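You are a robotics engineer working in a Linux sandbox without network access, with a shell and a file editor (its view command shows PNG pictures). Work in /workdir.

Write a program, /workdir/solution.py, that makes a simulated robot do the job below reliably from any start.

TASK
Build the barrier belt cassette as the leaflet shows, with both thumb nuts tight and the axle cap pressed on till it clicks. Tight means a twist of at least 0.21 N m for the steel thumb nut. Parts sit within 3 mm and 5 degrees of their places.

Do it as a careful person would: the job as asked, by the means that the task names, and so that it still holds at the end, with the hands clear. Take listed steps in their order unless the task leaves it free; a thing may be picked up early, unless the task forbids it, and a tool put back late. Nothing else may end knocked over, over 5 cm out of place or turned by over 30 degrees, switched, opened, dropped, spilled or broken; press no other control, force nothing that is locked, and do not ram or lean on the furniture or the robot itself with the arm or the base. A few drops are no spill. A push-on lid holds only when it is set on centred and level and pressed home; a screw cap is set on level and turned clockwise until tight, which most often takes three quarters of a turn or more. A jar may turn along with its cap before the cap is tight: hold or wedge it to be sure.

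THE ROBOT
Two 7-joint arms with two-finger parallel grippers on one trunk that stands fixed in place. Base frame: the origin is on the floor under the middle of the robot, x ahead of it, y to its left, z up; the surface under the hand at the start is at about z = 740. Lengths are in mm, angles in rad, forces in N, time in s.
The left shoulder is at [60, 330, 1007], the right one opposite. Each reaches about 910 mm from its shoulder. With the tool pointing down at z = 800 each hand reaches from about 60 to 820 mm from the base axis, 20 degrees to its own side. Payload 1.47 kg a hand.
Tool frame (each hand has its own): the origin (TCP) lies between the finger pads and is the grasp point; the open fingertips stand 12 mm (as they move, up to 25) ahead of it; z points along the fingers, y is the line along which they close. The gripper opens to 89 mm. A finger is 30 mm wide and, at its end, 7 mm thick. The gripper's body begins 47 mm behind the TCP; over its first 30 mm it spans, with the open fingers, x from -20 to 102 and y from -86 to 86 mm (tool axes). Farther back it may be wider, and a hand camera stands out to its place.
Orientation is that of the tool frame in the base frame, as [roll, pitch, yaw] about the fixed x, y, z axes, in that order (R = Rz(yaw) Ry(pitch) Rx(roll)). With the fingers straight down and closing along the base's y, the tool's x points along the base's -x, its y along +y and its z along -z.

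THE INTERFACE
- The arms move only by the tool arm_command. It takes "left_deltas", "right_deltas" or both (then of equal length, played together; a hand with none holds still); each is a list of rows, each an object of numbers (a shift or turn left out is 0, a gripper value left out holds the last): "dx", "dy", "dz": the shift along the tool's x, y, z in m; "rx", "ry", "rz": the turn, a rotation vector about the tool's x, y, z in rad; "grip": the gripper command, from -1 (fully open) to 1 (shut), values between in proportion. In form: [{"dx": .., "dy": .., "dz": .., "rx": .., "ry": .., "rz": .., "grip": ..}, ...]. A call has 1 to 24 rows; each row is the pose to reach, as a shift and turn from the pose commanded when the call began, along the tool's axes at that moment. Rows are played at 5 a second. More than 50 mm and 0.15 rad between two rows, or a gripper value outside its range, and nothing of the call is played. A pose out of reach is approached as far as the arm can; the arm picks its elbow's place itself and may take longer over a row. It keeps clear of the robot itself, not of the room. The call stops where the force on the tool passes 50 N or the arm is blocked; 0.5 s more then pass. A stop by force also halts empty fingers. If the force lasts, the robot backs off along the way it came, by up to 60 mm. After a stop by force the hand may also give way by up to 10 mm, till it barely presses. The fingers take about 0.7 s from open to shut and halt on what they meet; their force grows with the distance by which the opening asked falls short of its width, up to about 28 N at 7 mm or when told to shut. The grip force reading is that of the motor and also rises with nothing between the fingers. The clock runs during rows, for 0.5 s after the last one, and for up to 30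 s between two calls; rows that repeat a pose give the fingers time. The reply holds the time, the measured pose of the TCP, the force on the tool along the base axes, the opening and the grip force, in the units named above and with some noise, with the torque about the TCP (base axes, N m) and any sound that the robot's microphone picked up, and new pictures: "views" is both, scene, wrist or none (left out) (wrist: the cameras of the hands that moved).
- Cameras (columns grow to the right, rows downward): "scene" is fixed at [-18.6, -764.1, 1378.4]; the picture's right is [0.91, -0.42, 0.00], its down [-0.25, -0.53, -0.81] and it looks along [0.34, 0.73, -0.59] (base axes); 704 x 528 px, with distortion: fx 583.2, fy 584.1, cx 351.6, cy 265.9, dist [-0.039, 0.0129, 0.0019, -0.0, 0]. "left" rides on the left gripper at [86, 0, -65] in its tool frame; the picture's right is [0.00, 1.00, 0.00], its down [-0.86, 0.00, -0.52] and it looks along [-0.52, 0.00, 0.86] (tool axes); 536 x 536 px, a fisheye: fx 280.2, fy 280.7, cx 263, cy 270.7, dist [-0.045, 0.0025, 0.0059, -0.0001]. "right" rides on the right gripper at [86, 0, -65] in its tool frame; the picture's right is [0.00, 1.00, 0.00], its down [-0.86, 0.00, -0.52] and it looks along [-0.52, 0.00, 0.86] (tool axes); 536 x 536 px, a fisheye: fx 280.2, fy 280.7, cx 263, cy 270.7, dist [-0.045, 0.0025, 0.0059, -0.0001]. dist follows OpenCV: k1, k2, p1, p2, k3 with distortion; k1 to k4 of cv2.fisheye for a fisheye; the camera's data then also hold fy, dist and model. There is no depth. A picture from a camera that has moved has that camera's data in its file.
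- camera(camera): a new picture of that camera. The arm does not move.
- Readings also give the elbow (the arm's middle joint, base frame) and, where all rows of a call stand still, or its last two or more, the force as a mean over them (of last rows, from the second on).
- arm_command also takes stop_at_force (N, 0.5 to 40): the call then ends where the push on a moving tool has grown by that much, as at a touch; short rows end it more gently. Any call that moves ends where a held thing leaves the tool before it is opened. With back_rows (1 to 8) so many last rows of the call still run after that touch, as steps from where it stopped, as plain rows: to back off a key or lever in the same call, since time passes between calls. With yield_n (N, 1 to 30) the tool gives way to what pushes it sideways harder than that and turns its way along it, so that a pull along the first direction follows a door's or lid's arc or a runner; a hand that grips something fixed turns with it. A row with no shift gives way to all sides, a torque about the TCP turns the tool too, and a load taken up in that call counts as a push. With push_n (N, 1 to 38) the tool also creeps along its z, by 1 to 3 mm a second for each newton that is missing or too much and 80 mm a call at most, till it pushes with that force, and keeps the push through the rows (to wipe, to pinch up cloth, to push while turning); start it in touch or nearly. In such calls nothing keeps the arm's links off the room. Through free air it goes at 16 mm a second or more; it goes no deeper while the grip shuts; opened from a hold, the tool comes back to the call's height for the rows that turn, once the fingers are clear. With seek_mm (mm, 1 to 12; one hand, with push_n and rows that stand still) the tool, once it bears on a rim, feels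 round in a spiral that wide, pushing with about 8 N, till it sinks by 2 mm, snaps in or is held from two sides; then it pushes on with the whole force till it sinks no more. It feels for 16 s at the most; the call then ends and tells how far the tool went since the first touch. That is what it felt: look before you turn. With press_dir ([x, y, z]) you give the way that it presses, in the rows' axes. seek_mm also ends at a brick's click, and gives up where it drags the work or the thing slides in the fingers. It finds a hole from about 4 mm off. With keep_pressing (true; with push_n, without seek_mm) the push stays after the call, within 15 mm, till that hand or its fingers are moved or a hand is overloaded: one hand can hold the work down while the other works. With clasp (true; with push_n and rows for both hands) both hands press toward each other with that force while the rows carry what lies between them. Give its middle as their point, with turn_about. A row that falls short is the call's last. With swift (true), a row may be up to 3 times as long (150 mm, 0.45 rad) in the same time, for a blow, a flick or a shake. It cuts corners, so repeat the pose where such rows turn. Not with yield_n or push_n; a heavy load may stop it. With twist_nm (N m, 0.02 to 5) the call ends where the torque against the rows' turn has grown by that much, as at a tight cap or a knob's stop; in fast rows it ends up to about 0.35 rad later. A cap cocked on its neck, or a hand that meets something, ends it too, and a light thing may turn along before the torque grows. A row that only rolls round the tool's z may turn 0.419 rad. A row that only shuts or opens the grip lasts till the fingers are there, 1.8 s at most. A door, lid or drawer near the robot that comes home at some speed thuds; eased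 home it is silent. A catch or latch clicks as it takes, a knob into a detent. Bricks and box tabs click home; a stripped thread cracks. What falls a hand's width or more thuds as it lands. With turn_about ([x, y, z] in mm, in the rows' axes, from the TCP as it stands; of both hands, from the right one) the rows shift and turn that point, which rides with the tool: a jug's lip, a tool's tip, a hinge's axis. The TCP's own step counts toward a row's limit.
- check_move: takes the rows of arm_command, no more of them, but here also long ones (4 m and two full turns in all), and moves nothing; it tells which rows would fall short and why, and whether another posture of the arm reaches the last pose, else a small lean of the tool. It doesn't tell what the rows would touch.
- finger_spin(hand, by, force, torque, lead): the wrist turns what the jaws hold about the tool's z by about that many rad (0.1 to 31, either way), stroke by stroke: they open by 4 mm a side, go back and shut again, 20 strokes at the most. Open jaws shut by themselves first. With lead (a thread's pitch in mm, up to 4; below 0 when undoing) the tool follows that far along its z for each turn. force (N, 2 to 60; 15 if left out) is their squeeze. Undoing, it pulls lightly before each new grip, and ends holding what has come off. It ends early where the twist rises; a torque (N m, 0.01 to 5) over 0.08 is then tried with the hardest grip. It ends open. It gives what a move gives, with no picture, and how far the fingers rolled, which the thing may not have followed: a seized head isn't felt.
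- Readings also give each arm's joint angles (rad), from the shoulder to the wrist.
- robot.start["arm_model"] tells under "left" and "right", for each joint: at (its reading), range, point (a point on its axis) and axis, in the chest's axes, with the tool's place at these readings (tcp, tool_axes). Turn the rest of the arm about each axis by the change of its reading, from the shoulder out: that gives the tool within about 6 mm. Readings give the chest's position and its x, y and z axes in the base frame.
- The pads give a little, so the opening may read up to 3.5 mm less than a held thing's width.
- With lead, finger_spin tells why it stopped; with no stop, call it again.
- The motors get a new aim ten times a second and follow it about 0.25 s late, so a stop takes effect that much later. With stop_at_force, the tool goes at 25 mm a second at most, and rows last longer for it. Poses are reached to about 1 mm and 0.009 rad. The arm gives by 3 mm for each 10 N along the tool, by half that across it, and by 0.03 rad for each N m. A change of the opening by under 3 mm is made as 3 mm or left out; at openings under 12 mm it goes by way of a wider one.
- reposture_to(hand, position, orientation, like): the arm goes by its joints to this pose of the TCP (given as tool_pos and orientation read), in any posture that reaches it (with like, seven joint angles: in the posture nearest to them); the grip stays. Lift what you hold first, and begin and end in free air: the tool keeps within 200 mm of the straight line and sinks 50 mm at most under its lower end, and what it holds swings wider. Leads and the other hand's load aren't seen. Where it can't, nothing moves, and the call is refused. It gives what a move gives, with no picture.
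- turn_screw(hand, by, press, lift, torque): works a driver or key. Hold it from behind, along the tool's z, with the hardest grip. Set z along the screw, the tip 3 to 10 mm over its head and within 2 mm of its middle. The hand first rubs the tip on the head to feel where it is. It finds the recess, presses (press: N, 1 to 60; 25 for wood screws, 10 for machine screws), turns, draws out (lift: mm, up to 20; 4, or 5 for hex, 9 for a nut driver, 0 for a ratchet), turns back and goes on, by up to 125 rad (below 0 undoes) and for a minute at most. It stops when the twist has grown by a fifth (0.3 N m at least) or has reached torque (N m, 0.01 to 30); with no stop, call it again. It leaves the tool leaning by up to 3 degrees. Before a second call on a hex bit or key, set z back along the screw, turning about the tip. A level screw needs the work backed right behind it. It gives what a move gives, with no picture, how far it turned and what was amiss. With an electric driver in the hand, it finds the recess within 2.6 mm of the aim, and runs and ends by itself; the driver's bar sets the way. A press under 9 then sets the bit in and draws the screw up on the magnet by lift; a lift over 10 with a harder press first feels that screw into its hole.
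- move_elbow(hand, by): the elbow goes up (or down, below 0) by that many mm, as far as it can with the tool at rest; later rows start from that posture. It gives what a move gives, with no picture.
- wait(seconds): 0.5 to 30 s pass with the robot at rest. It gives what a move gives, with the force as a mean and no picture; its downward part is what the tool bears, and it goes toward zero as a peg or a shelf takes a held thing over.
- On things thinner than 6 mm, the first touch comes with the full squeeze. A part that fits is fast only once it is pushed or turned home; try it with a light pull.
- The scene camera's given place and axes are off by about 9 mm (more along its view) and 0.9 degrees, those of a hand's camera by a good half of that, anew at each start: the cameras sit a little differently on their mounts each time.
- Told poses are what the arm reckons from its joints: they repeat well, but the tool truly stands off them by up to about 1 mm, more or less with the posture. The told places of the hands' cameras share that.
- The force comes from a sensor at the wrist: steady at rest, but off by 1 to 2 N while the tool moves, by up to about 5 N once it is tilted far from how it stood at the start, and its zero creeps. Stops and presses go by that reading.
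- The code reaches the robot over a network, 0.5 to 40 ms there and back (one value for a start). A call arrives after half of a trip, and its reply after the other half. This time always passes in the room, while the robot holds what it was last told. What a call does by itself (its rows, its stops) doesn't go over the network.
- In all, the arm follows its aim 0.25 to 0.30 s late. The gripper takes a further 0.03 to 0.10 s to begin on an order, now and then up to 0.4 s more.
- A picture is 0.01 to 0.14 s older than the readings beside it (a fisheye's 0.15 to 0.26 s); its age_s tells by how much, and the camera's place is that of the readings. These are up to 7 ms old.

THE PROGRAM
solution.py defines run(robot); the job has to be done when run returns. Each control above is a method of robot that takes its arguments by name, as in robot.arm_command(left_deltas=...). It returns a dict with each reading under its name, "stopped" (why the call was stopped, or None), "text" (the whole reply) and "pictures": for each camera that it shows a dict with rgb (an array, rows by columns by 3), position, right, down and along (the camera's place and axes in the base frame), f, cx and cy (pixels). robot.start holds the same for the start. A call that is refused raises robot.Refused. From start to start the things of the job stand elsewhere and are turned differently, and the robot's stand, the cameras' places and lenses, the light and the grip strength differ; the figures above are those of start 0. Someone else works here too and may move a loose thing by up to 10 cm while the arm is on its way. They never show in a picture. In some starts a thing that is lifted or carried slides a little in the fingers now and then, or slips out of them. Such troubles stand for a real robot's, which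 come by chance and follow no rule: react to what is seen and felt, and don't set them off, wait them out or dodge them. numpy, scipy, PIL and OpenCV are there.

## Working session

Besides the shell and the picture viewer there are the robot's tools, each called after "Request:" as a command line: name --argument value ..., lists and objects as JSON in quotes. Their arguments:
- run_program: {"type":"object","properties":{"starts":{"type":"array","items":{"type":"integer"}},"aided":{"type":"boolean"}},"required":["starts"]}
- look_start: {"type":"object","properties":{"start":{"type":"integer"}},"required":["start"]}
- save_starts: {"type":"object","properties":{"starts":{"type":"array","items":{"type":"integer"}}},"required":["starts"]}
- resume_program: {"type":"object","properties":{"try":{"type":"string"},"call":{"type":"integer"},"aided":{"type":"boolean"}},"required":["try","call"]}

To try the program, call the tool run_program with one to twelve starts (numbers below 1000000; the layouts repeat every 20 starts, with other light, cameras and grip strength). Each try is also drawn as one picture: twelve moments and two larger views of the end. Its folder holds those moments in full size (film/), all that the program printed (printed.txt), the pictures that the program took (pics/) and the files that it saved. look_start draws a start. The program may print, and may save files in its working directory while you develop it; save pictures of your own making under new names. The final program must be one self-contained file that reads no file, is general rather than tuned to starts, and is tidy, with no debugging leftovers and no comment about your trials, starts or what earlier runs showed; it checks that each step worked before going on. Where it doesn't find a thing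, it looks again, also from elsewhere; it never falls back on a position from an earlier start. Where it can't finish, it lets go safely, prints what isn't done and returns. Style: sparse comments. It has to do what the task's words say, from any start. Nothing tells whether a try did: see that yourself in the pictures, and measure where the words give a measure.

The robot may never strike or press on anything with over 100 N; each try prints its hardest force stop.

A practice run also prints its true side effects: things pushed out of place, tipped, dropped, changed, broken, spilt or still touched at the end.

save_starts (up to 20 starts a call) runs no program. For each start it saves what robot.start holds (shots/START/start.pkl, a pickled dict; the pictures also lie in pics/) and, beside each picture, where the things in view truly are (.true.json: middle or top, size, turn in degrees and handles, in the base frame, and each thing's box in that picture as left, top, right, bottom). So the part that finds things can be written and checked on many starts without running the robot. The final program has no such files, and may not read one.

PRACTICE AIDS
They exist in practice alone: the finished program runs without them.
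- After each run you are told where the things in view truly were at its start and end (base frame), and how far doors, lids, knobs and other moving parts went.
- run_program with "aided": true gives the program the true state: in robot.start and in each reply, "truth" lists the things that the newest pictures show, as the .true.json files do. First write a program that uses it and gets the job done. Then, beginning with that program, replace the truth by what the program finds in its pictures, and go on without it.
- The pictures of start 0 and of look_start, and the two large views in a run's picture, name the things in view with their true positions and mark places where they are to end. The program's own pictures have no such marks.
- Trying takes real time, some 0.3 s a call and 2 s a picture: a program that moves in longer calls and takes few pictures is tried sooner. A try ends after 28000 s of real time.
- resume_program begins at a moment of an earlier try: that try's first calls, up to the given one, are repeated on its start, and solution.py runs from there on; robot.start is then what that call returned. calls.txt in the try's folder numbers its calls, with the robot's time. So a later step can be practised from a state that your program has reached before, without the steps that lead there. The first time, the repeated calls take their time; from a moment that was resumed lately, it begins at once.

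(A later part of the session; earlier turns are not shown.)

```bash
cd /workdir; cat src/a_core.py src/b_shapes.py
```

```text
"""Builds the barrier belt cassette in the order of its leaflet.

Lengths are in mm and heights count from the table top. Poses are 4 x 4 matrices.
"""
from collections import namedtuple
from dataclasses import dataclass, field
from functools import cached_property

import cv2
import numpy as np
from scipy import ndimage
from scipy.spatial import cKDTree
from scipy.spatial.transform import Rotation

TABLE_Z = 740.0
FULL_GAP = 88.8
TURN = 2 * np.pi
deg = np.radians


class Failed(Exception):
    """A step did not work."""


# Poses

def shift(x=0.0, y=0.0, z=0.0):
    pose = np.eye(4)
    pose[:3, 3] = x, y, z
    return pose


def spin(x=0.0, y=0.0, z=0.0):
    pose = np.eye(4)
    pose[:3, :3] = cv2.Rodrigues(np.array([x, y, z], float))[0]
    return pose


def nudge(six):
    return shift(*six[:3]) @ spin(*six[3:6])


def six_of(pose):
    return np.r_[pose[:3, 3], Rotation.from_matrix(pose[:3, :3]).as_rotvec()]


def inverse(pose):
    return np.linalg.inv(pose)


def carry(pose, points):
    return np.asarray(points, float) @ pose[:3, :3].T + pose[:3, 3]


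def flat(x, y, yaw=0.0, z=0.0):
    return shift(x, y, z) @ spin(z=yaw)


def yaw_of(pose):
    return np.arctan2(-pose[0, 1], pose[1, 1])


def apart(a, b):
    return float(np.hypot(*(a[:2, 3] - b[:2, 3])))


def raised(pose, by):
    return shift(z=by) @ pose


def at_height(pose, z):
    return raised(pose, z - pose[2, 3])


DOWN = spin(y=np.pi)


def camera_over(x, y, yaw, height):
    """The upright tool pose that puts the hand camera above a point."""
    return flat(x, y, yaw, height - 65) @ DOWN @ shift(x=-86)


def tip_reach(gap):
    """How far the fingertips stand ahead of the TCP."""
    return np.sqrt(55 ** 2 - (gap / 2 - 9) ** 2) - 30


# Shapes

Solid = namedtuple('Solid', 'x y low high half_x half_y round')


def post(radius, high, low=0.0, x=0.0, y=0.0):
    return Solid(x, y, low, high, radius, radius, True)


def block(half_x, half_y, high, low=0.0, x=0.0, y=0.0):
    return Solid(x, y, low, high, half_x, half_y, False)


def ring(radius, z, count=16, x=0.0, y=0.0):
    """Edge points round a level circle, as rows of place and direction."""
    angle = (np.arange(count) + 0.5) * TURN / count
    cos, sin = np.cos(angle), np.sin(angle)
    return np.c_[x + radius * cos, y + radius * sin, np.full(count, z), -sin, cos, np.zeros(count)]


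def line(start, end, count):
    start, way = np.array(start, float), np.subtract(end, start)
    share = (np.arange(count)[:, None] + 1) / (count + 1)
    return np.c_[start + share * way, np.tile(way / np.linalg.norm(way), (count, 1))]


def frame(half_x, half_y, z, count_x, count_y, x=0.0, y=0.0):
    corners = [(x + a * half_x, y + b * half_y, z) for a, b in ((-1, -1), (1, -1), (1, 1), (-1, 1), (-1, -1))]
    return np.vstack([line(corners[i], corners[i + 1], (count_x, count_y)[i % 2]) for i in range(4)])


def move_edges(pose, edges):
    return np.c_[carry(pose, edges[:, :3]), edges[:, 3:] @ pose[:3, :3].T]


@dataclass
class Shape:
    """A thing in its own frame: its bulk, its edges, its round flanks, and the colours on and around it."""
    solids: list
    rims: list
    flanks: list = field(default_factory=list)
    spots: list = field(default_factory=list)
    ground: list = field(default_factory=list)

    def __add__(self, other):
        return Shape(self.solids + other.solids, self.rims + other.rims, self.flanks + other.flanks,
                     self.spots + other.spots, self.ground + other.ground)

    def moved(self, pose):
        """Its bulk and edges after a shift and quarter turns about z."""
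        def move(solid):
            x, y, low = carry(pose, (solid.x, solid.y, solid.low))
            halves = np.abs(pose[:2, :2]) @ (solid.half_x, solid.half_y)
            return Solid(x, y, low, solid.high + pose[2, 3], *halves, solid.round)
        return Shape([move(solid) for solid in self.solids], [move_edges(pose, rim) for rim in self.rims],
                     [move(solid) for solid in self.flanks])

    @property
    def height(self):
        return max(solid.high for solid in self.solids)

    @cached_property
    def cloud(self):
        """Points on its sides and tops."""
        points = []
        for x, y, low, high, half_x, half_y, is_round in self.solids:
            for scale, bottom in ((1, low), (0.5, high), (0, high)):
                a, b = scale * half_x + 0.01, scale * half_y + 0.01
                for z in np.arange(high, bottom - 0.1, -8):
                    points.append(ring(a, z, int(a) + 4, x, y) if is_round else
                                  frame(a, b, z, int(a / 3) + 1, int(b / 3) + 1, x, y))
        return np.vstack(points)[:, :3]

    def edges(self, eye):
        edges = list(self.rims)
        for solid in self.flanks:
            x, y = eye[0] - solid.x, eye[1] - solid.y
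            spread = np.arccos(min(1, solid.half_x / np.hypot(x, y)))
            for angle in np.arctan2(y, x) + np.array([-spread, spread]):
                at = solid.x + solid.half_x * np.cos(angle), solid.y + solid.half_x * np.sin(angle)
                edges.append(line((*at, solid.low), (*at, solid.high), int((solid.high - solid.low) / 11) + 2))
        return np.vstack(edges)


def blocked(points, eye, solids, margin=-0.15):
    """Which points the solids hide from the eye."""
    rays = eye - points
    rays = np.where(np.abs(rays) < 1e-6, 1e-6, rays)
    hidden = np.zeros(len(points), bool)
    for solid in solids:
        low = np.array([solid.x - solid.half_x, solid.y - solid.half_y, solid.low]) - margin
        high = np.array([solid.x + solid.half_x, solid.y + solid.half_y, solid.high]) + margin
        a, b = (low - points) / rays, (high - points) / rays
        enter, leave = np.minimum(a, b).max(1).clip(0), np.maximum(a, b).min(1).clip(None, 1)
        if solid.round:
            offset, level = points[:, :2] - (solid.x, solid.y), rays[:, :2]
            nearest = np.clip(-(offset * level).sum(1) / (level ** 2).sum(1), enter, np.maximum(enter, leave))
            leave[np.linalg.norm(offset + nearest[:, None] * level, axis=1) > solid.half_x + margin] = -1
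        hidden |= leave > enter
    return hidden


def gripper(gap):
    """The hand as boxes in the tool frame; the last two are the camera and its stalk."""
    tip, half = tip_reach(gap), gap / 2
    boxes = [block(24, 50.5, -47, -62, x=4), block(26, 50.5, -62, -80, x=3), block(29, 50.5, -80, -100, x=2),
             block(38, 50, -100, -260), block(12, 14, -82, -120, x=-42)]
    for side in (-1, 1):
        boxes += [block(15, 3.5, tip, tip - 42, y=side * (half + 3.5)),
                  block(8, 3, tip - 7, tip - 42, y=side * (half + 10)),
                  block(14, 8, tip - 42, tip - 54, y=side * (half + 11)),
                  block(7, 10, tip - 46, tip - 60, y=side * (half + 24)),
                  block(7, 19, tip - 60, tip - 96, y=side * (min(half, 34) + 33))]
    return boxes + [block(17, 14, -60, -100, x=88), block(22, 6, -85, -125, x=52)]


def clearance(tool, gap, points):
    """How far the hand at a pose stays from points; below zero if it meets them."""
    local = carry(inverse(tool), points)
    local = local[np.hypot(local[:, 0] - 20, local[:, 1]) < 130]
    least = 50.0
    for x, y, low, high, half_x, half_y, _ in gripper(gap):
        out = np.abs(local - (x, y, (low + high) / 2)) - (half_x, half_y, (high - low) / 2)
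        least = np.min(np.linalg.norm(out.clip(0), axis=1) + out.max(1).clip(None, 0), initial=least)
    return least


def disc(radius, bore, height, colour):
    shape = Shape([post(radius, height)], [ring(radius, height, 12 + 4 * int(radius / 4))],
                  spots=[(colour, ring(0.6 * radius + 0.3 * bore, height, 8))],
                  ground=[('table', ring(radius + 9, height, 12))])
    return shape + Shape([], [ring(bore, height, 12)], spots=[('dark', ring(1, height, 3))]) if bore else shape


def tube(radius, height, colour):
    return Shape([post(radius, height)], [ring(radius, height), ring(4.45, height, 12)], [post(radius, height)],
                 [(colour, ring(0.5 * radius + 2.3, height, 8)), ('dark', ring(2, height, 4))])


def slab(half_x, half_y, height, counts, foot, spots, ground):
    """A box that stands sunk up to the height of its foot."""
    corners = [(a * half_x, b * half_y) for a in (-1, 1) for b in (-1, 1)]
    rims = [frame(half_x, half_y, height, *counts), frame(half_x, half_y, foot, counts[0], 0 if foot else counts[1])]
    rims += [line((*at, foot), (*at, height), int(height / 15) + 2) for at in corners]
    return Shape([block(half_x, half_y, height)], rims, spots=spots, ground=ground)


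PLATE = 12.0
CORNERS = [(49, 49), (-49, -49), (49, -49), (-49, 49)]
STUDS = CORNERS[2:]
PINS = [(11, -51), (-11, -51)]
SLOTS = [flat(-52.3, 0, np.pi / 2), flat(0, 52.3), flat(52.3, 0, np.pi / 2)]
AXLE_TOP, ROD_TOP, STUD_TOP, PIN_TOP, SLOT_TOP, POCKET_TOP = 138.0, 114.0, 126.0, 96.0, 24.0, 15.0


def base_shape():
    rods = [(0, 0, AXLE_TOP)] + [(x, y, STUD_TOP if (x, y) in STUDS else ROD_TOP) for x, y in CORNERS]
    shape = Shape([block(59, 59, PLATE - 1)], [frame(59, 59, PLATE - 1, 16, 16)],
                  spots=[('grey', frame(38, 38, PLATE, 3, 3))], ground=[('table', frame(70, 70, 0, 3, 3))])
    for x, y, top in rods + [(x, y, PIN_TOP) for x, y in PINS]:
        shape += Shape([post(4, top - 2, PLATE, x, y)], [ring(2.9 if top == STUD_TOP else 2.2, top, 8, x, y)],
                       [post(3.9, top - 14, PLATE, x, y)])
    for slot in SLOTS:
        shape += Shape([block(40, 4.2, SLOT_TOP)], [frame(37.3, 2.45, SLOT_TOP, 8, 1)]).moved(slot)
        shape.spots.append(('dark', move_edges(slot, line((-37, 0, SLOT_TOP), (37, 0, SLOT_TOP), 6))))
    return shape + Shape([], [frame(7.6, 11.6, POCKET_TOP - 0.5, 2, 4, x) for x in (-25, 25)])


SHAPES = {
    'base': base_shape(),
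    'pad': slab(6, 10, 13.5, (4, 7), 0, [('brown', frame(4, 8, 13, 1, 3)), ('brown', frame(3, 7, 4, 1, 3))],
                [('table', ring(22, 7, 12))]),
    'bush': disc(11.9, 4.4, 14, 'grey'),
    'drum': disc(26.7, 4.7, 13.5, 'yellow'),
    'spool': disc(26.9, 4.3, 50.3, 'red') + Shape([], [ring(11.4, 50.3), ring(9, 50.3)],
                                                  spots=[('red', ring(22, 2, 8))]),
    'nut': disc(14.5, 4.1, 16.6, 'grey'),
    'cap': disc(10.8, 0, 15, 'red') + Shape([post(8.3, 17)], [ring(10.8, 0, 20)], spots=[('red', ring(7, 2, 8))]),
    'roller': tube(8.3, 88, 'yellow'),
    'pillar': tube(7.7, 93.5, 'grey'),
    'panel': slab(36.7, 1.9, 92, (12, 5), 12, [('dark', line((-41, 0, z), (41, 0, z), 9)) for z in (91, 55, 20)],
                  [('brown', frame(30, 14, 0, 4, 0))]),
    'lid': Shape([block(60, 60, 6), post(15.7, 20)],
                 [frame(60, 60, 6, 12, 12), ring(15.7, 20), ring(4.85, 20, 12)]
                 + [ring(4.9, 6, 8, x, y) for x, y in CORNERS],
                 spots=[('blue', frame(45, 45, 6, 3, 3))], ground=[('table', frame(70, 70, 0, 3, 3))]),
}
HELD_SHAPES = {**SHAPES, 'panel': SHAPES['panel'] + Shape([], [frame(36.7, 1.9, 0, 0, 7)])}
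```

```bash
cd /workdir; cat src/b_vision.py src/c_arm.py
```

```text
# Vision

def ramp(value, zero, one):
    return np.clip((value - zero) / (one - zero), 0, 1)


def sample(image, pixels):
    rows = pixels.reshape(len(pixels), -1, 2).astype(np.float32)
    values = cv2.remap(image, rows, None, cv2.INTER_LINEAR)
    return values.reshape(pixels.shape[:-1] + image.shape[2:])


class View:
    """One picture of a hand camera."""

    def __init__(self, picture, arm):
        self.arm, self.hand, self.gap = arm, arm.pose, arm.gap
        self.told = shift(*np.subtract(picture['position'], (0, 0, TABLE_Z)))
        axes = np.array([picture['right'], picture['down'], picture['along']], float).T
        self.told[:3, :3] = Rotation.from_matrix(axes).as_matrix()
        self.focal = np.array([picture['f'], picture['fy']])
        self.centre = np.array([picture['cx'], picture['cy']])
        self.lens = np.r_[picture['dist'][::-1], 1]
        self.image = cv2.GaussianBlur(np.asarray(picture['rgb'], np.float32), (0, 0), 0.6)
        self.colours = self.classify()

    @property
    def eye(self):
        return self.told @ self.arm.mount

    def classify(self):
        """How well each pixel matches each colour, judged against the table's own."""
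        red, green, blue = cv2.split(np.log(cv2.GaussianBlur(self.image, (0, 0), 0.7) + 8))
        warm, cool, light = red - green, blue - green, np.maximum(red, green)
        table = (warm < -0.13) & (cool - warm > 0.1) & (cool < 0.2) & (light > 4)
        if table.sum() < 500:
            raise Failed('the table is not in view')
        teal = np.median(warm[table])
        warm, cool, light = warm - teal, cool - np.median(cool[table]), light - np.median(light[table])
        return {
            'table': ramp(warm, 0.18, 0.11) * ramp(np.abs(cool), 0.17, 0.09) * ramp(light, -0.9, -0.7),
            'grey': ramp(warm, 0.1, 0.18) * ramp(warm, 0.5, 0.4) * ramp(np.abs(cool), 0.2, 0.13) * ramp(light, -0.7, -0.5),
            'brown': ramp(warm, 0.34, 0.44) * ramp(warm, 0.9, 0.8) * ramp(cool, -0.1, -0.17) * ramp(cool, -0.58, -0.45),
            'yellow': ramp(cool, -0.35, -0.5),
            'red': ramp(warm, 0.75, 0.95),
            'blue': ramp(cool, 0.15, 0.28),
            'dark': ramp(light, -0.1, -0.5),
        }

    def pixels(self, seen):
        """Projects points given in the camera's frame."""
        off = np.hypot(seen[..., 0], seen[..., 1]) + 1e-9
        angle = np.arctan2(off, seen[..., 2])
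        return seen[..., :2] * (angle * np.polyval(self.lens, angle ** 2) / off)[..., None] * self.focal + self.centre

    def project(self, points):
        return self.pixels(carry(inverse(self.eye), points))

    def inside(self, pixels):
        size = self.image.shape[0]
        return (np.abs(pixels - size / 2).max(-1) < size / 2 - 5) & (np.linalg.norm(pixels - size / 2, axis=-1) < 0.53 * size)

    def shows(self, points, things=()):
        """Which points are in the picture and hidden neither by the hand nor by the (shape, pose) things."""
        eye = self.eye[:3, 3]
        shown = self.inside(self.project(points))
        for solids, pose, margin in [(gripper(self.gap)[:-2], self.hand, 0.8)] + [
                (shape.solids, pose, -0.15) for shape, pose in things]:
            local = inverse(pose)
            shown &= ~blocked(carry(local, points), carry(local, eye), solids, margin)
        return shown

    def nearest_edges(self, seen, width):
        """For model edges in the camera's frame: the picture's edge next to each, its normal, and if there is one."""
        at = self.pixels(seen[:, :3])
        along = self.pixels(seen[:, :3] + 0.1 * seen[:, 3:]) - at
        along /= np.linalg.norm(along, axis=1, keepdims=True) + 1e-9
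        across = along[:, ::-1] * (-1, 1)
        offsets = np.arange(-width - 1.5, width + 1.51, 0.25)
        lanes = at[:, None] + offsets[:, None] * across[:, None]
        profile = sum(sample(self.image, lanes + step * along[:, None]) for step in (-1, 0, 1)) / 3
        slope = np.linalg.norm(profile[:, 6:] - profile[:, :-6], axis=2)
        before, middle, after = slope[:, :-2], slope[:, 1:-1], slope[:, 2:]
        offsets = offsets[4:-4]
        merit = ((middle >= before) & (middle > after)) * middle * np.exp(-0.5 * (offsets / width) ** 2)
        best = np.arange(len(at)), merit.argmax(1)
        bend = np.minimum(before[best] - 2 * middle[best] + after[best], -1e-6)
        offset = offsets[best[1]] + 0.125 * np.clip((before[best] - after[best]) / bend, -2, 2)
        return at + offset[:, None] * across, across, merit.max(1) > 11


Sighting = namedtuple('Sighting', 'view shape place others', defaults=[()])


def fit(sightings, spread, widths=(4, 2.5, 1.5, 1.5), start=None):
    """Fits values, with the given spread about zero, so that each sighting's shape at place(values) lies on
    the picture's edges. Returns them and, for each sighting, the share of its edges that were found."""
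    spread = np.array(spread, float)
    values = np.zeros(len(spread)) if start is None else np.array(start, float)
    for width in widths:
        pairs = []
        for view, shape, place, others in sightings:
            pose = place(values)
            edges = shape.edges(carry(inverse(pose), view.eye[:3, 3]))
            edges = edges[view.shows(carry(pose, edges[:, :3]), [(shape, pose), *others])]
            if len(edges) < 6:
                return values, np.zeros(len(sightings))
            lens = inverse(view.eye)
            pairs.append((view, place, lens, edges[:, :3], *view.nearest_edges(move_edges(lens @ pose, edges), width)))

        def misses(trial):
            return [((view.pixels(carry(lens @ place(trial), points)) - target) * across).sum(1)
                    for view, place, lens, points, target, across, _ in pairs]

        found = np.concatenate([pair[-1] for pair in pairs])
        miss = np.concatenate(misses(values))
        slopes = np.array([np.concatenate(misses(values + step)) - miss for step in np.diag(spread * 0.01)]).T / 0.01
        change = np.zeros(len(values))
        for scale in np.geomspace(width, max(0.35, width / 6), 6):
            weight = found / (1 + ((miss + slopes @ change) / scale) ** 2) / max(0.6, width / 3) ** 2
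            change = -np.linalg.solve(slopes.T @ (weight[:, None] * slopes) + np.eye(len(values)),
                                      slopes.T @ (weight * miss) + values / spread)
        values = values + change * spread
    return values, np.array([np.mean(pair[-1] & (np.abs(miss) < 0.9)) for pair, miss in zip(pairs, misses(values))])


def refine(view, shape, pose, others=(), spread=(5, 5, 0.1, 0.5), widths=(4, 2.5, 1.5, 1.5)):
    """Fits x, y, yaw and height of a standing thing."""
    def place(values):
        return pose @ flat(*values)
    values, support = fit([Sighting(view, shape, place, others)], spread, widths)
    return place(values), support[0]


def colour_match(view, shape, pose, others=()):
    """The worst share of a group of the shape's spots that have their colour."""
    shares = [1.0]
    for groups, hiding, unseen in ((shape.spots, others, 0.0), (shape.ground, [(shape, pose), *others], 1.0)):
        for colour, spots in groups:
            points = carry(pose, spots[:, :3])
            points = points[view.shows(points, hiding)]
            enough = len(points) >= len(spots) / 3
            shares.append(sample(view.colours[colour], view.project(points)).mean() if enough else unseen)
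    return min(shares)


def candidates(view, shape, around, reach, yaws, step=2.0, count=4):
    """The likeliest poses of a standing shape within reach of a pose, by edge directions and colours."""
    edges = np.vstack(shape.rims)
    edges = edges[np.abs(edges[:, 5]) < 0.5][::len(edges) // 130 + 1]
    spots = shape.spots + shape.ground
    probes = [(None, edges, 1)] + [(colour, points, 1 / len(spots)) for colour, points in spots]
    inner = int(reach / step)
    border = int(max(np.hypot(*points[:, :2].T).max() for _, points, _ in probes) / step) + 2
    axis = np.arange(-inner - border, inner + border + 1) * step
    grid = np.stack(np.meshgrid(axis, axis, [0], indexing='ij'), -1)[:, :, 0] + around[:3, 3]
    planes, layers = {}, {}

    def layer(z, channel):
        if z not in planes:
            pixels = view.project(grid + (0, 0, z))
            scale = step * view.focal[0] / max(view.eye[2, 3] - around[2, 3] - z, 50)
            image = np.log(sample(cv2.GaussianBlur(view.image, (0, 0), 0.4 * scale), pixels) + 20)
            dx, dy = np.gradient(image, axis=(0, 1))
            tensor = np.dstack([(dx * dx - dy * dy).sum(2), 2 * (dx * dy).sum(2)])
            tensor *= (view.inside(pixels) / ((dx * dx + dy * dy).sum(2) + 0.012))[..., None]
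            planes[z] = pixels, cv2.GaussianBlur(tensor, (0, 0), 0.6)
        if (z, channel) not in layers:
            pixels, tensor = planes[z]
            layers[z, channel] = (sample(view.colours[channel], pixels) if channel in view.colours else
                                  tensor @ np.float32([-np.cos(channel * TURN / 12), -np.sin(channel * TURN / 12)]))
        return layers[z, channel]

    scores = np.zeros((len(yaws), 2 * inner + 1, 2 * inner + 1), np.float32)
    for score, yaw in zip(scores, yaws):
        for colour, part, weight in probes:
            total = np.zeros_like(score)
            for x, y, z, tx, ty, _ in move_edges(spin(z=yaw), part):
                i, j = border + round(x / step), border + round(y / step)
                channel = colour or round(np.arctan2(ty, tx) * 12 / np.pi) % 12
                total += layer(round(z), channel)[i:i + len(score), j:j + len(score)]
            score += total * (weight / len(part))
    best, found = scores.max(0), []
    for _ in range(count):
        i, j = np.unravel_index(best.argmax(), best.shape)
        x, y, z = grid[border + i, border + j]
        found.append((flat(x, y, yaws[scores[:, i, j].argmax()], z), best[i, j]))
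        cv2.circle(best, (int(j), int(i)), int(16 / step), -1, -1)
    return found


def best_quarter(views, shape, pose):
    """Settles which way round a nearly square thing stands."""
    turns = [pose @ spin(z=quarter * TURN / 4) for quarter in range(4)]
    return max(turns, key=lambda turned: sum(refine(view, shape, turned, widths=(1.5,))[1] for view in views))


def calibrate(views, shape, around):
    """Finds how the camera sits on its mount from views of one thing. Returns the thing's pose and support."""
    arm = views[0].arm
    arm.mount = np.eye(4)
    poses = [candidates(view, shape, around, 36, np.arange(120) * TURN / 120, count=1)[0][0] for view in views]
    poses = [refine(view, shape, pose, spread=(5, 5, 0.05, 10), widths=(5, 4, 3, 2))[0]
             for view, pose in zip(views, poses)]
    terms = np.vstack([np.c_[np.eye(3)[:, :2], -view.told[:3, :3]] for view in views])
    x, y, *offset = np.linalg.lstsq(terms, np.concatenate([pose[:3, 3] for pose in poses]), rcond=None)[0]
    arm.mount = shift(*offset)
    pose = best_quarter(views, shape, flat(x, y, yaw_of(poses[0])))

    def placer(eye):
        return lambda values: eye @ inverse(nudge(values)) @ inverse(eye) @ pose @ flat(*values[6:])

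    values, support = fit([Sighting(view, shape, placer(view.eye)) for view in views],
                          (3, 3, 3, 0.01, 0.01, 0.01, 3, 3, 0.05), (3, 2, 1.5, 1.5))
    arm.mount = arm.mount @ nudge(values)
    return pose @ flat(*values[6:]), support.min()


# Arms

class Arm:
    def __init__(self, robot, side, readings):
        self.robot, self.side, self.readings = robot, side, readings
        self.sign = 1 if side == 'left' else -1
        self.shoulder = np.array([60.0, 330.0 * self.sign])
        self.mount = np.eye(4)
        self.resync()

    def read(self, name):
        return np.array(self.readings[f'{self.side}_{name}'], float)

    @property
    def pose(self):
        pose = shift(*self.read('tool_pos') - (0, 0, TABLE_Z))
        pose[:3, :3] = Rotation.from_euler('xyz', self.read('orientation')).as_matrix()
        return pose

    @property
    def gap(self):
        return float(self.read('finger_gap'))

    def call(self, name, **arguments):
        reply = getattr(self.robot, name)(**arguments)
        self.readings.update(reply)
        return reply

    def resync(self):
        self.aim, self.samples = self.pose, 1

    def look(self):
        picture = self.call('camera', camera=self.side)['pictures'][self.side]
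        return View(picture, self)

    def reach(self, pose):
        return float(np.hypot(*(pose[:2, 3] - self.shoulder)))

    def bearing(self, pose):
        x, y = pose[:2, 3] - self.shoulder
        return np.arctan2(y, x)

    def roll(self, pose):
        """The wrist's turn, counted from its dead zone where the camera faces the shoulder."""
        return (yaw_of(pose) - self.bearing(pose)) % TURN

    def rolled(self, pose, roll):
        """The pose, turned about the upright to a roll."""
        return shift(*pose[:3, 3]) @ spin(z=roll - self.roll(pose)) @ shift(*-pose[:3, 3]) @ pose

    def play(self, poses, gap=None, **options):
        """Plays poses as rows. Returns whether the arm got to the last one."""
        for first in range(0, len(poses), 24):
            part, rows = poses[first:first + 24], []
            for pose in part:
                six = six_of(inverse(self.aim) @ pose) / (1000, 1000, 1000, 1, 1, 1)
                rows.append(dict(zip(('dx', 'dy', 'dz', 'rx', 'ry', 'rz'), map(float, six))))
                if gap is not None:
                    rows[-1]['grip'] = float(np.clip(1 - 2 * gap / FULL_GAP, -1, 1))
            reply = self.call('arm_command', **{f'{self.side}_deltas': rows}, **options)
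            miss = six_of(inverse(part[-1]) @ self.pose)
            if reply['stopped'] or np.linalg.norm(miss[:3]) > 3 or np.linalg.norm(miss[3:]) > 0.03:
                self.resync()
                return False
            self.aim = part[-1]
            if np.linalg.norm(self.read('contact_force')) < 3:
                self.samples = min(self.samples + 1, 6)
                self.aim = self.aim @ nudge(miss / self.samples)
        return True

    def path(self, start, goal, step=40.0):
        """A straight line whose turn keeps out of the wrist's dead zone."""
        turn = self.roll(goal) + self.bearing(goal) - self.roll(start) - self.bearing(start)
        direct = (turn + np.pi) % TURN - np.pi
        turn = direct if abs(direct) < 0.2 else turn
        rest = six_of(inverse(spin(z=turn) @ start) @ goal)[3:]
        way = goal[:3, 3] - start[:3, 3]
        count = int(np.ceil(max(1, np.linalg.norm(way) / step, (abs(turn) + np.linalg.norm(rest)) / 0.13)))
        poses = []
        for share in np.arange(1, count + 1) / count:
            poses.append(spin(z=turn * share) @ start @ spin(*rest * share))
            poses[-1][:3, 3] = start[:3, 3] + way * share
        return poses

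    def go(self, *goals, step=40.0, gap=None, **options):
        poses = [self.aim]
        for goal in goals:
            poses += self.path(poses[-1], goal, step)
        return self.play(poses[1:] + poses[-1:], gap, **options)

    def set_gap(self, gap):
        self.play([self.aim] * 2, gap)

    def rise(self, height):
        if self.aim[2, 3] < height - 5:
            self.go(at_height(self.aim, height))

    def swing(self, goal):
        """Goes by the joints into the plain elbow-up posture."""
        like = [-self.sign * self.bearing(goal), -0.2, 0, 2.1, 0, 1.2, self.sign * (self.roll(goal) - np.pi)]
        try:
            self.call('reposture_to', hand=self.side, position=(goal[:3, 3] + (0, 0, TABLE_Z)).tolist(),
                      orientation=Rotation.from_matrix(goal[:3, :3]).as_euler('xyz').tolist(),
                      like=[float(angle) for angle in like])
        except self.robot.Refused:
            return self.go(goal)
        self.resync()
        return np.linalg.norm(self.pose[:3, 3] - goal[:3, 3]) < 5

    def park(self):
        x, y = self.shoulder + (250, 0 if self.sign > 0 else -90)
        return self.swing(flat(x, y, np.pi, 380) @ DOWN)
```

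```bash
cd /workdir; cat src/d_bench.py
```

```text
# The parts and their places

Hold = namedtuple('Hold', 'tool width')


def grasp(width, tip, turn=0, tilt=0, roll=0, off=0):
    """The tool's pose on a part, with the fingertips at a height over the part's foot. Angles in degrees."""
    lean = spin(x=deg(roll)) @ spin(y=deg(tilt))
    return Hold(flat(0, 0, deg(turn), tip) @ DOWN @ lean @ shift(-off, 0, -tip_reach(width)), width)


Kind = namedtuple('Kind', 'turns foot merit holds')
ROUND = 24
KINDS = {
    # The hand only fits between the rods if it takes a pad across its corners.
    'pad': Kind(2, 0, 0.6, [grasp(23.3, 9.5, 32, 11, 1.8, -1.4), grasp(23.3, 10, 147, 9.1, -1.3, -0.3)]),
    'bush': Kind(ROUND, 0, 1.35, [grasp(23.8, 6)]),
    'drum': Kind(ROUND, 0, 0.8, [grasp(54, 4)]),
    'roller': Kind(ROUND, 12, 0.9, [grasp(16.6, 74)]),
    'spool': Kind(ROUND, 0, 0.6, [grasp(55.5, 35)]),
    'pillar': Kind(ROUND, 12, 0.9, [grasp(15.6, 76)]),
    'panel': Kind(2, 12, 0.5, [grasp(4, 70)]),
    'lid': Kind(4, 0, 0.8, [grasp(31.4, 8.5, turn) for turn in (0, 30, 60)]),
    'nut': Kind(ROUND, 0, 1.2, [grasp(29, 5)]),
    'cap': Kind(ROUND, 0, 0.8, [grasp(22, 4)]),
}

Step = namedtuple('Step', 'kind seat entry')
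STEPS = [
    *(Step('pad', shift(x, 0, PLATE), POCKET_TOP) for x in (25, -25)),
    Step('bush', shift(z=PLATE), AXLE_TOP),
    Step('drum', shift(z=26), AXLE_TOP),
    *(Step('roller', shift(*at, PLATE), PIN_TOP) for at in PINS),
    Step('spool', shift(z=39.5), AXLE_TOP),
    Step('bush', shift(z=89.5), AXLE_TOP),
    *(Step('pillar', shift(*at, PLATE), STUD_TOP if at in STUDS else ROD_TOP) for at in CORNERS),
    *(Step('panel', raised(slot, PLATE), SLOT_TOP) for slot in SLOTS),
    Step('lid', shift(z=105.5), AXLE_TOP - 1),
    *(Step('nut', shift(*at, 111.5), STUD_TOP) for at in STUDS),
    Step('cap', shift(z=125.5), AXLE_TOP),
]


@dataclass(eq=False)
class Thing:
    kind: str
    pose: np.ndarray
    merit: float = 0.0

    @property
    def shape(self):
        return SHAPES[self.kind]

    @property
    def cloud(self):
        return carry(self.pose, self.shape.cloud)


def sight(view, kind, around, reach, others=(), count=6):
    """The parts of a kind that a view seems to show, the surest first; a merit over 1 is a find."""
    shape, (turns, foot, merit, _) = SHAPES[kind], KINDS[kind]
    yaws = [0] if turns == ROUND else np.arange(0, TURN / turns, deg(15 if kind == 'pad' else 5))
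    things = []
    for pose, score in candidates(view, shape, shift(*around[:2, 3], foot), reach, yaws, count=count):
        pose, support = refine(view, shape, pose, others, (3, 3, 0.1 if turns < ROUND else 1e-4, 0.3), (2.5, 1.5))
        things.append(Thing(kind, at_height(pose, foot), score * support * colour_match(view, shape, pose, others) / merit))
    return sorted(things, key=lambda thing: -thing.merit)


def overlap(a, b):
    """Whether two sightings claim the same room."""
    return any(np.hypot(*(one.cloud[:, :2] - other.pose[:2, 3]).T).min() < 14 for one, other in ((a, b), (b, a)))


def carve(views):
    """Points on whatever stands on or beside the table: all room through which no view saw the table."""
    grid = np.stack(np.meshgrid(np.arange(100, 900, 10), np.arange(-800, 700, 10), np.arange(0, 260, 20),
                                indexing='ij'), -1).astype(float)
    free = np.zeros(grid.shape[:3], bool)
    for view in views:
        ground = np.maximum(view.colours['table'], view.colours['brown']) > 0.5
        ground = ndimage.binary_opening(ground, iterations=2).astype(np.float32)
        free |= sample(ground, view.project(grid)) > 0.5
    before_table = (np.cumsum(free[:, :, 0], axis=0) == 0) & free[:, :, 0].any(0)
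    solid = (np.cumsum(free, axis=2) == 0) & ~before_table[..., None]
    return grid[solid & ~ndimage.binary_erosion(solid, border_value=1)]


class Bench:
    """What is known about the table: the loose parts, the cassette so far, and the rest."""

    def __init__(self):
        self.things, self.clutter = [], np.zeros((0, 3))
        self.base, self.built, self.todo = None, SHAPES['base'], list(STEPS)

    def register(self, views):
        """Takes in the parts that views show; what they should have shown and don't ranks last."""
        seen = []
        for view in views:
            middle = shift(*view.eye[:3, 3] - 50 * view.hand[:3, 0])
            for thing in self.things:
                thing.merit = min(thing.merit, 0.8) if apart(thing.pose, middle) < 160 else thing.merit
            for kind in {step.kind for step in self.todo}:
                seen += [thing for thing in sight(view, kind, middle, 230) if thing.merit > 0.8]
        ranked, self.things = sorted(seen + self.things, key=lambda thing: -thing.merit), []
        for thing in ranked:
            if (len(self.stock(thing.kind)) < sum(step.kind == thing.kind for step in self.todo)
                    and apart(thing.pose, self.base) > 65 and not any(overlap(thing, other) for other in self.things)):
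                self.things.append(thing)

    def stock(self, kind):
        return [thing for thing in self.things if thing.kind == kind]

    def map_clutter(self, views):
        points = carve(views)
        known = np.vstack([carry(self.base, self.built.cloud)] + [thing.cloud for thing in self.things])
        self.clutter = points[cKDTree(known[:, :2]).query(points[:, :2])[0] > 24]

    def around(self, thing):
        """The things near one, as (shape, pose)."""
        near = [(other.shape, other.pose) for other in self.things if other is not thing] + [(self.built, self.base)]
        return [(shape, pose) for shape, pose in near if apart(pose, thing.pose) < 220]

    def room(self, tool, gaps, others):
        """A rating of the room that the hand has at a pose."""
        points = np.vstack([np.zeros((0, 3))] + [carry(pose, shape.cloud) for shape, pose in others])
        return (2 * min(12, *(clearance(tool, gap, points) for gap in gaps))
                + min(20, clearance(tool, max(gaps), self.clutter)))

    def follow(self, thing, view):
        """Corrects a part's pose from a view. Returns whether it is still about where it was."""
        others, turns = self.around(thing), KINDS[thing.kind].turns
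        near = sight(view, thing.kind, thing.pose, 24, others, 2)[0].pose
        turn = (yaw_of(near) - yaw_of(thing.pose) + np.pi / turns) % (TURN / turns) - np.pi / turns
        starts = thing.pose, shift(*near[:3, 3]) @ spin(z=yaw_of(thing.pose) + turn * (turns < ROUND))
        spread = 3, 3, 0.05 if turns < ROUND else 1e-4, 0.3
        pose, support = max((refine(view, thing.shape, start, others, spread) for start in starts), key=lambda found: found[1])
        colour = colour_match(view, thing.shape, pose, others)
        log('  follow', pose, support, colour)  #DEV
        if support < 0.45 or colour < 0.3:
            return False
        thing.pose = at_height(pose, KINDS[thing.kind].foot)
        return True

    def follow_base(self, view, others=()):
        """Corrects the base's pose from a view. Returns whether it was seen."""
        pose, support = refine(view, self.built, self.base, others, (3, 3, 0.03, 0.6))
        if support < 0.5:
            log('  base?', pose, support)  #DEV
            yaws = yaw_of(self.base) + deg(np.arange(-44, 45, 4))
            pose = candidates(view, self.built, self.base, 120, yaws, count=1)[0][0]
            pose, support = refine(view, self.built, pose, others, (3, 3, 0.05, 0.6))
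        if support < 0.5:
            return False
        bare = Shape(self.built.solids, SHAPES['base'].rims, SHAPES['base'].flanks)
        self.base, own = refine(view, bare, pose, others, (1, 1, 0.01, 0.3), (1.5, 1.5))
        log('  base', pose, support, self.base, own)  #DEV
        return True

    def follow_held(self, view, kind, held):
        """A part's pose in the fingers, from a view. It can slide and turn between them, but not leave their middle."""
        def attempt(start):
            def place(values):
                return view.hand @ nudge(values) @ held
            sighting = Sighting(view, HELD_SHAPES[kind], place, [(self.built, self.base)])
            values, support = fit([sighting], (1.2, 0.5, 0.6, 0.003, 0.01, twist), start=start)
            return values, support[0]

        twist = 0.03 if kind in ('pad', 'lid') else 0.003
        values, support = attempt(np.zeros(6))
        log('  held', values * (1, 1, 1, 57, 57, 57), support)  #DEV
        return nudge(values * (1, 0, 1, 0, 1, kind != 'panel')) @ held
```

```bash
cd /workdir; cat src/e_job.py src/dev.py
```

```text
# The job

TRAVEL = 165.0
OPEN, LET_GO = 18.0, 6.0
SURVEY = {'right': [(380, -470), (560, -400), (560, -150), (380, -150)], 'left': [(380, 300), (560, 300), (470, 100)]}
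FEEL = [(0, 0)] + [tuple(point[:2]) for radius in (0.9, 1.8) for point in ring(radius, 0, 4)]


def turns_of(pose, kind):
    count = KINDS[kind].turns
    return [pose @ spin(z=turn * TURN / count) for turn in range(count)]


@dataclass
class Move:
    """One part on its way: seat is in the base's frame, held is the part's pose in the tool's."""
    arm: Arm
    step: Step
    hold: Hold
    thing: Thing
    seat: np.ndarray
    held: np.ndarray = None

    @property
    def holding(self):
        return self.held is not None and abs(self.arm.gap - self.hold.width) < 2.5


class Job:
    def __init__(self, robot):
        readings = dict(robot.start)
        self.arms = [Arm(robot, side, readings) for side in ('right', 'left')]
        self.bench, self.busy = Bench(), None

    def use(self, arm):
        if self.busy not in (None, arm):
            self.busy.rise(260)
            self.busy.park()
        self.busy = arm

    # Looking round

    def scan(self, arm):
        self.use(arm)
        views = []
        for x, y in SURVEY[arm.side]:
            arm.swing(camera_over(x, y, -arm.sign * TURN / 4, 375))
            arm.play([arm.aim])
            views.append(arm.look())
        return views

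    def survey(self):
        bench, views, close = self.bench, [], []
        for arm in self.arms:
            arm.park()
        for arm in self.arms:
            views += self.scan(arm)
            if bench.base is None:
                finds = [candidates(view, bench.built, shift(440, -50), 250, np.arange(72) * TURN / 72, 3, 1)[0]
                         for view in views]
                bench.base = max(finds, key=lambda find: find[1])[0]
            around = []
            for roll, height in ((60, 300), (140, 265), (220, 300), (300, 265))[::arm.sign]:
                arm.go(camera_over(*bench.base[:2, 3], arm.bearing(bench.base) + deg(roll), height) @ shift(x=20))
                around.append(arm.look())
            bench.base, support = calibrate(around, bench.built, bench.base)
            log('calibrated', arm.side, six_of(arm.mount) * (1, 1, 1, 100, 100, 100), bench.base, support)  #DEV
            if support < 0.5:
                raise Failed('the base was not found')
            close += around
        bench.register(views)
        bench.map_clutter(views + close)

    def look_over(self, arm, pose):
        self.use(arm)
        arm.rise(260)
        arm.swing(camera_over(*pose[:2, 3], arm.bearing(pose) - arm.sign * TURN / 4, 375))
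        arm.set_gap(FULL_GAP)
        view = arm.look()
        self.bench.follow_base(view)
        self.bench.register([view])
        log('  looked over', [(thing.kind, thing.pose[:2, 3].round(), round(float(thing.merit), 1)) for thing in self.bench.things if apart(thing.pose, pose) < 200])  #DEV

    # Planning

    def best_turn(self, arm, pose, kind, hold, play, others):
        """Of the poses in which a part looks the same, the one that suits the hand best, and its rating."""
        def rating(turned):
            tool = turned @ hold.tool
            margin = np.degrees(np.pi - abs(arm.roll(tool) - np.pi))
            wanted = 100 if arm.reach(tool) < 260 else 60
            return self.bench.room(tool, (hold.width, hold.width + play), others) - 0.2 * max(0, wanted - margin)
        return max(((rating(turned), turned) for turned in turns_of(pose, kind)), key=lambda pair: pair[0])

    def plan(self, step):
        bench, plans = self.bench, []
        for arm in self.arms:
            for hold in KINDS[step.kind].holds:
                at_seat, seat = self.best_turn(arm, bench.base @ step.seat, step.kind, hold, LET_GO, [(bench.built, bench.base)])
                for thing in bench.stock(step.kind):
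                    at_part, pose = self.best_turn(arm, thing.pose, step.kind, hold, OPEN, bench.around(thing))
                    reach = arm.reach(pose)
                    rating = 3 * at_seat + at_part + 5 * (arm is self.busy) + 30 * min(thing.merit, 1.1)
                    rating -= 0.3 * max(0, reach - 620, 240 - reach) + 0.3 * max(0, -arm.sign * pose[1, 3] - 20)
                    plans.append((rating, arm, hold, thing, pose, inverse(bench.base) @ seat))
        _, arm, hold, thing, thing.pose, seat = max(plans, key=lambda plan: plan[0])
        return Move(arm, step, hold, thing, seat)

    # Picking up

    def pick(self, move):
        arm, hold, thing = move.arm, move.hold, move.thing
        self.use(arm)
        arm.rise(TRAVEL + 45)
        arm.swing(at_height(thing.pose @ hold.tool, TRAVEL + 45))
        arm.set_gap(hold.width + OPEN)
        reach_in = thing.shape.height - hold.tool[2, 3] + tip_reach(hold.width)
        if not self.bench.follow(thing, arm.look()):
            raise Failed('it is no longer there')
        if not arm.go(raised(thing.pose @ hold.tool, reach_in + 14)):
            raise Failed('the way to it is blocked')
        if not self.bench.follow(thing, arm.look()):
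            raise Failed('it is no longer there')
        tool = thing.pose @ hold.tool
        if not arm.go(raised(tool, reach_in + 5), tool, step=4, stop_at_force=5):
            raise Failed('the fingers met something')
        arm.set_gap(0)
        move.held = nudge(six_of(inverse(arm.pose) @ tool) * (1, 0, 1, 0, 1, 0)) @ inverse(hold.tool)
        log('  gripped', arm.gap, arm.read('contact_force'))  #DEV
        if not move.holding:
            raise Failed('the grip missed')
        lifted = arm.go(raised(arm.aim, 30), step=10) and arm.go(raised(tool, TRAVEL - thing.pose[2, 3]))
        if not (lifted and move.holding):
            raise Failed('it did not come up')

    # Fitting

    def over_seat(self, move, height, x=0.0, y=0.0):
        return self.bench.base @ shift(x, y) @ at_height(move.seat, height) @ inverse(move.held)

    def level(self, move):
        """The height of the held part's foot."""
        return (inverse(self.bench.base) @ move.arm.pose @ move.held)[2, 3]

    def take_aim(self, move):
        """Looks straight down on the cassette, with the part held beside it."""
        arm, bench, kind = move.arm, self.bench, move.step.kind
        goal = self.over_seat(move, TRAVEL)
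        spot = goal.copy()
        spot[:2, 3] = (flat(*bench.base[:2, 3], yaw_of(goal)) @ shift(x=95 if kind == 'lid' else 80))[:2, 3]
        if not arm.go(arm.rolled(spot, arm.roll(goal))) or not move.holding:
            raise Failed('it did not get to the cassette')
        view = arm.look()
        move.held = bench.follow_held(view, kind, move.held)
        if not bench.follow_base(view, [(SHAPES[kind], view.hand @ move.held)]):
            raise Failed('the base is out of sight')

    def lower(self, move):
        """Sets the part on its rod or into its slot, feeling round if it sticks, and lets it down."""
        arm, (kind, seat, entry) = move.arm, move.step
        clear = max(entry + 4, AXLE_TOP + 6)
        if not (arm.go(self.over_seat(move, TRAVEL), self.over_seat(move, clear))
                and arm.go(self.over_seat(move, entry + 4), step=5, stop_at_force=5)):
            raise Failed('the way down is blocked')
        inside = max(entry - {'nut': 2, 'cap': 2}.get(kind, 7), seat[2, 3] + 0.5)
        for x, y in FEEL:
            arm.go(self.over_seat(move, entry + 3, x, y))
            free = arm.go(self.over_seat(move, min(inside, entry - 4), x, y), step=1.5, stop_at_force=7)
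            log('  enter', x, y, free, self.level(move), arm.pose[:3, :3].T @ arm.read('contact_force'), arm.read('torque'))  #DEV
            if not move.holding:
                raise Failed('it slipped')
            if self.level(move) < inside + 1.2:
                break
        else:
            raise Failed('it does not go in')
        if kind in ('pad', 'nut', 'cap'):
            return
        # The palm must stay above the axle, so the lowest rings slide the rest of the way.
        bottom = max(seat[2, 3] - 2, AXLE_TOP + 5 - 47 - move.hold.tool[2, 3] if kind in ('bush', 'drum') else 0)
        free = arm.go(self.over_seat(move, min(bottom + 6, inside), x, y), step=5, stop_at_force=9) and \
            arm.go(self.over_seat(move, bottom, x, y), step=1.5, stop_at_force=6)
        log('  lowered', free, self.level(move), bottom, arm.pose[:3, :3].T @ arm.read('contact_force'))  #DEV
        if self.level(move) > bottom + 4.5:
            raise Failed('it sticks on the way down')

    def tighten(self, move):
        arm = move.arm
        for _ in range(6):
            reply = arm.call('finger_spin', hand=arm.side, by=31, force=15, torque=0.27, lead=1.25)
            arm.resync()
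            log('  spun', inverse(self.bench.base) @ arm.pose @ move.held, arm.gap)  #DEV
            if 'torque asked' in reply['text']:
                return
        raise Failed('it does not get tight')

    def press(self, move):
        arm = move.arm
        arm.set_gap(move.hold.width + LET_GO)
        arm.go(raised(arm.aim, 20))
        arm.set_gap(0)
        arm.go(raised(arm.aim, -25), step=2, stop_at_force=4)
        log('  touch', arm.pose)  #DEV
        arm.play([arm.aim] * 14, push_n=38, yield_n=5)
        log('  pressed', arm.pose, arm.read('contact_force'))  #DEV
        arm.go(raised(arm.aim, 25))

    def let_go(self, move):
        arm = move.arm
        move.held = None
        arm.set_gap(max(arm.gap, move.hold.width + LET_GO))
        if not arm.go(at_height(arm.aim, max(AXLE_TOP + 45, arm.aim[2, 3] + 40)), step=5, stop_at_force=8):
            raise Failed('the hand caught on the cassette')

    def seated(self, step, view):
        bench, shape = self.bench, SHAPES[step.kind]
        bench.follow_base(view, [(shape, bench.base @ step.seat)])
        seat, others = bench.base @ step.seat, [(bench.built, bench.base)]
        pose, support = refine(view, shape, seat, others, (0.6, 0.6, 0.03, 2))
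        colour = colour_match(view, Shape([], [], spots=shape.spots[:1]), pose, others)
        log('  seated', inverse(seat) @ pose, support, colour)  #DEV
        return support > 0.4 and colour > 0.4 and abs(pose[2, 3] - seat[2, 3]) < 4

    def fit_part(self, move):
        self.pick(move)
        self.take_aim(move)
        self.lower(move)
        if move.step.kind == 'nut':
            self.tighten(move)
        if move.step.kind == 'cap':
            self.press(move)
        self.let_go(move)
        if not self.seated(move.step, move.arm.look()):
            raise Failed('it is not in its place')

    def do(self, step):
        bench = self.bench
        for _ in range(4):
            move = self.plan(step)
            log(len(STEPS) - len(bench.todo), step.kind, move.arm.side, move.thing.pose, 'rolls', np.degrees([move.arm.roll(move.thing.pose @ move.hold.tool), move.arm.roll(bench.base @ move.seat @ move.hold.tool)]), move.arm.readings['time_s'])  #DEV
            try:
                self.fit_part(move)
                break
            except Failed as trouble:
                log('  TROUBLE', trouble, move.arm.pose, move.arm.gap, move.arm.read('contact_force'))  #DEV
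                move.arm.look()  #DEV
                if move.holding or str(trouble) not in ('it is no longer there', 'the fingers met something', 'the grip missed'):
                    if not move.holding:  #DEV
                        self.look_over(move.arm, move.arm.pose)  #DEV
                    raise
                move.arm.set_gap(move.hold.width + OPEN)
                bench.things.remove(move.thing)
                self.look_over(move.arm, move.thing.pose)
        else:
            raise Failed('no more tries')
        bench.things.remove(move.thing)
        bench.built += SHAPES[step.kind].moved(step.seat)
        bench.todo.pop(0)


import pickle, base64, zlib, traceback
np.set_printoptions(precision=2, suppress=True, linewidth=200)
CALLS = [0]


def log(*items):
    out = []
    for i in items:
        if isinstance(i, np.ndarray) and i.shape == (4, 4):
            out.append('(%.1f %.1f %.1f @%.1f)' % (*i[:3, 3], np.degrees(yaw_of(i))))
        elif isinstance(i, (float, np.floating)):
            out.append('%.2f' % i)
        else:
            out.append(str(i))
    with open('log.txt', 'a') as f:
        f.write('[%d] ' % CALLS[0] + ' '.join(out) + '\n')


_call, _view = Arm.call, View.__init__


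def call(self, name, **arguments):
    CALLS[0] += 1
    reply = _call(self, name, **arguments)
    if name != 'camera':
        text = ' '.join(l for l in reply['text'].split('\n') if not l.startswith(('left_', 'right_', 'chest', 'time_s')) and 'joints allow' not in l and 'by as much as was asked; the comm' not in l)
        extra = {k: v for k, v in reply.items() if not k.startswith(('left_', 'right_', 'chest', 'time_s', 'text', 'pictures', 'stopped'))}
        if text.strip() or extra: log('    >', name, text[:300], extra)
    with open('trace.txt', 'a') as f:
        f.write('%d %s %s t%.1f %s gap %.1f F %s T %s %s\n' % (CALLS[0], self.side, name, self.readings['time_s'], self.pose[:3, 3], self.gap, self.read('contact_force'), self.read('torque'), self.read('joint angles')))
    return reply


def view(self, picture, arm):
    with open('views.txt', 'a') as f:
        f.write(repr((CALLS[0], arm.side, arm.gap, arm.pose.tolist(), arm.mount.tolist())) + '\n')
    _view(self, picture, arm)


Arm.call, View.__init__ = call, view


def dump(job):
    b = job.bench
    state = dict(calls=CALLS[0], mounts=[a.mount for a in job.arms], busy=job.arms.index(job.busy), base=b.base,
                 done=len(STEPS) - len(b.todo), things=[(t.kind, t.pose, t.merit) for t in b.things], clutter=b.clutter.astype(np.int16))
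    pickle.dump(state, open('state%02d.pkl' % state['done'], 'wb'))


def load(job, text):
    s, b = pickle.loads(zlib.decompress(base64.b64decode(text))), job.bench
    CALLS[0] = s['calls']
    for a, m in zip(job.arms, s['mounts']):
        a.mount = m
    job.busy, b.base, b.clutter = job.arms[s['busy']], s['base'], s['clutter'].astype(float)
    b.things = [Thing(*t) for t in s['things']]
    for step in STEPS[:s['done']]:
        b.built += SHAPES[step.kind].moved(step.seat)
        b.todo.pop(0)


def run(robot):
    job = Job(robot)
    try:
        if STATE:
            load(job, STATE)
        else:
            job.survey()
        while True:
            dump(job)
            if not job.bench.todo or len(STEPS) - len(job.bench.todo) >= UNTIL:
                break
            job.do(job.bench.todo[0])
    except Exception:
        log(traceback.format_exc()[-700:])
        print('FAILED')
```

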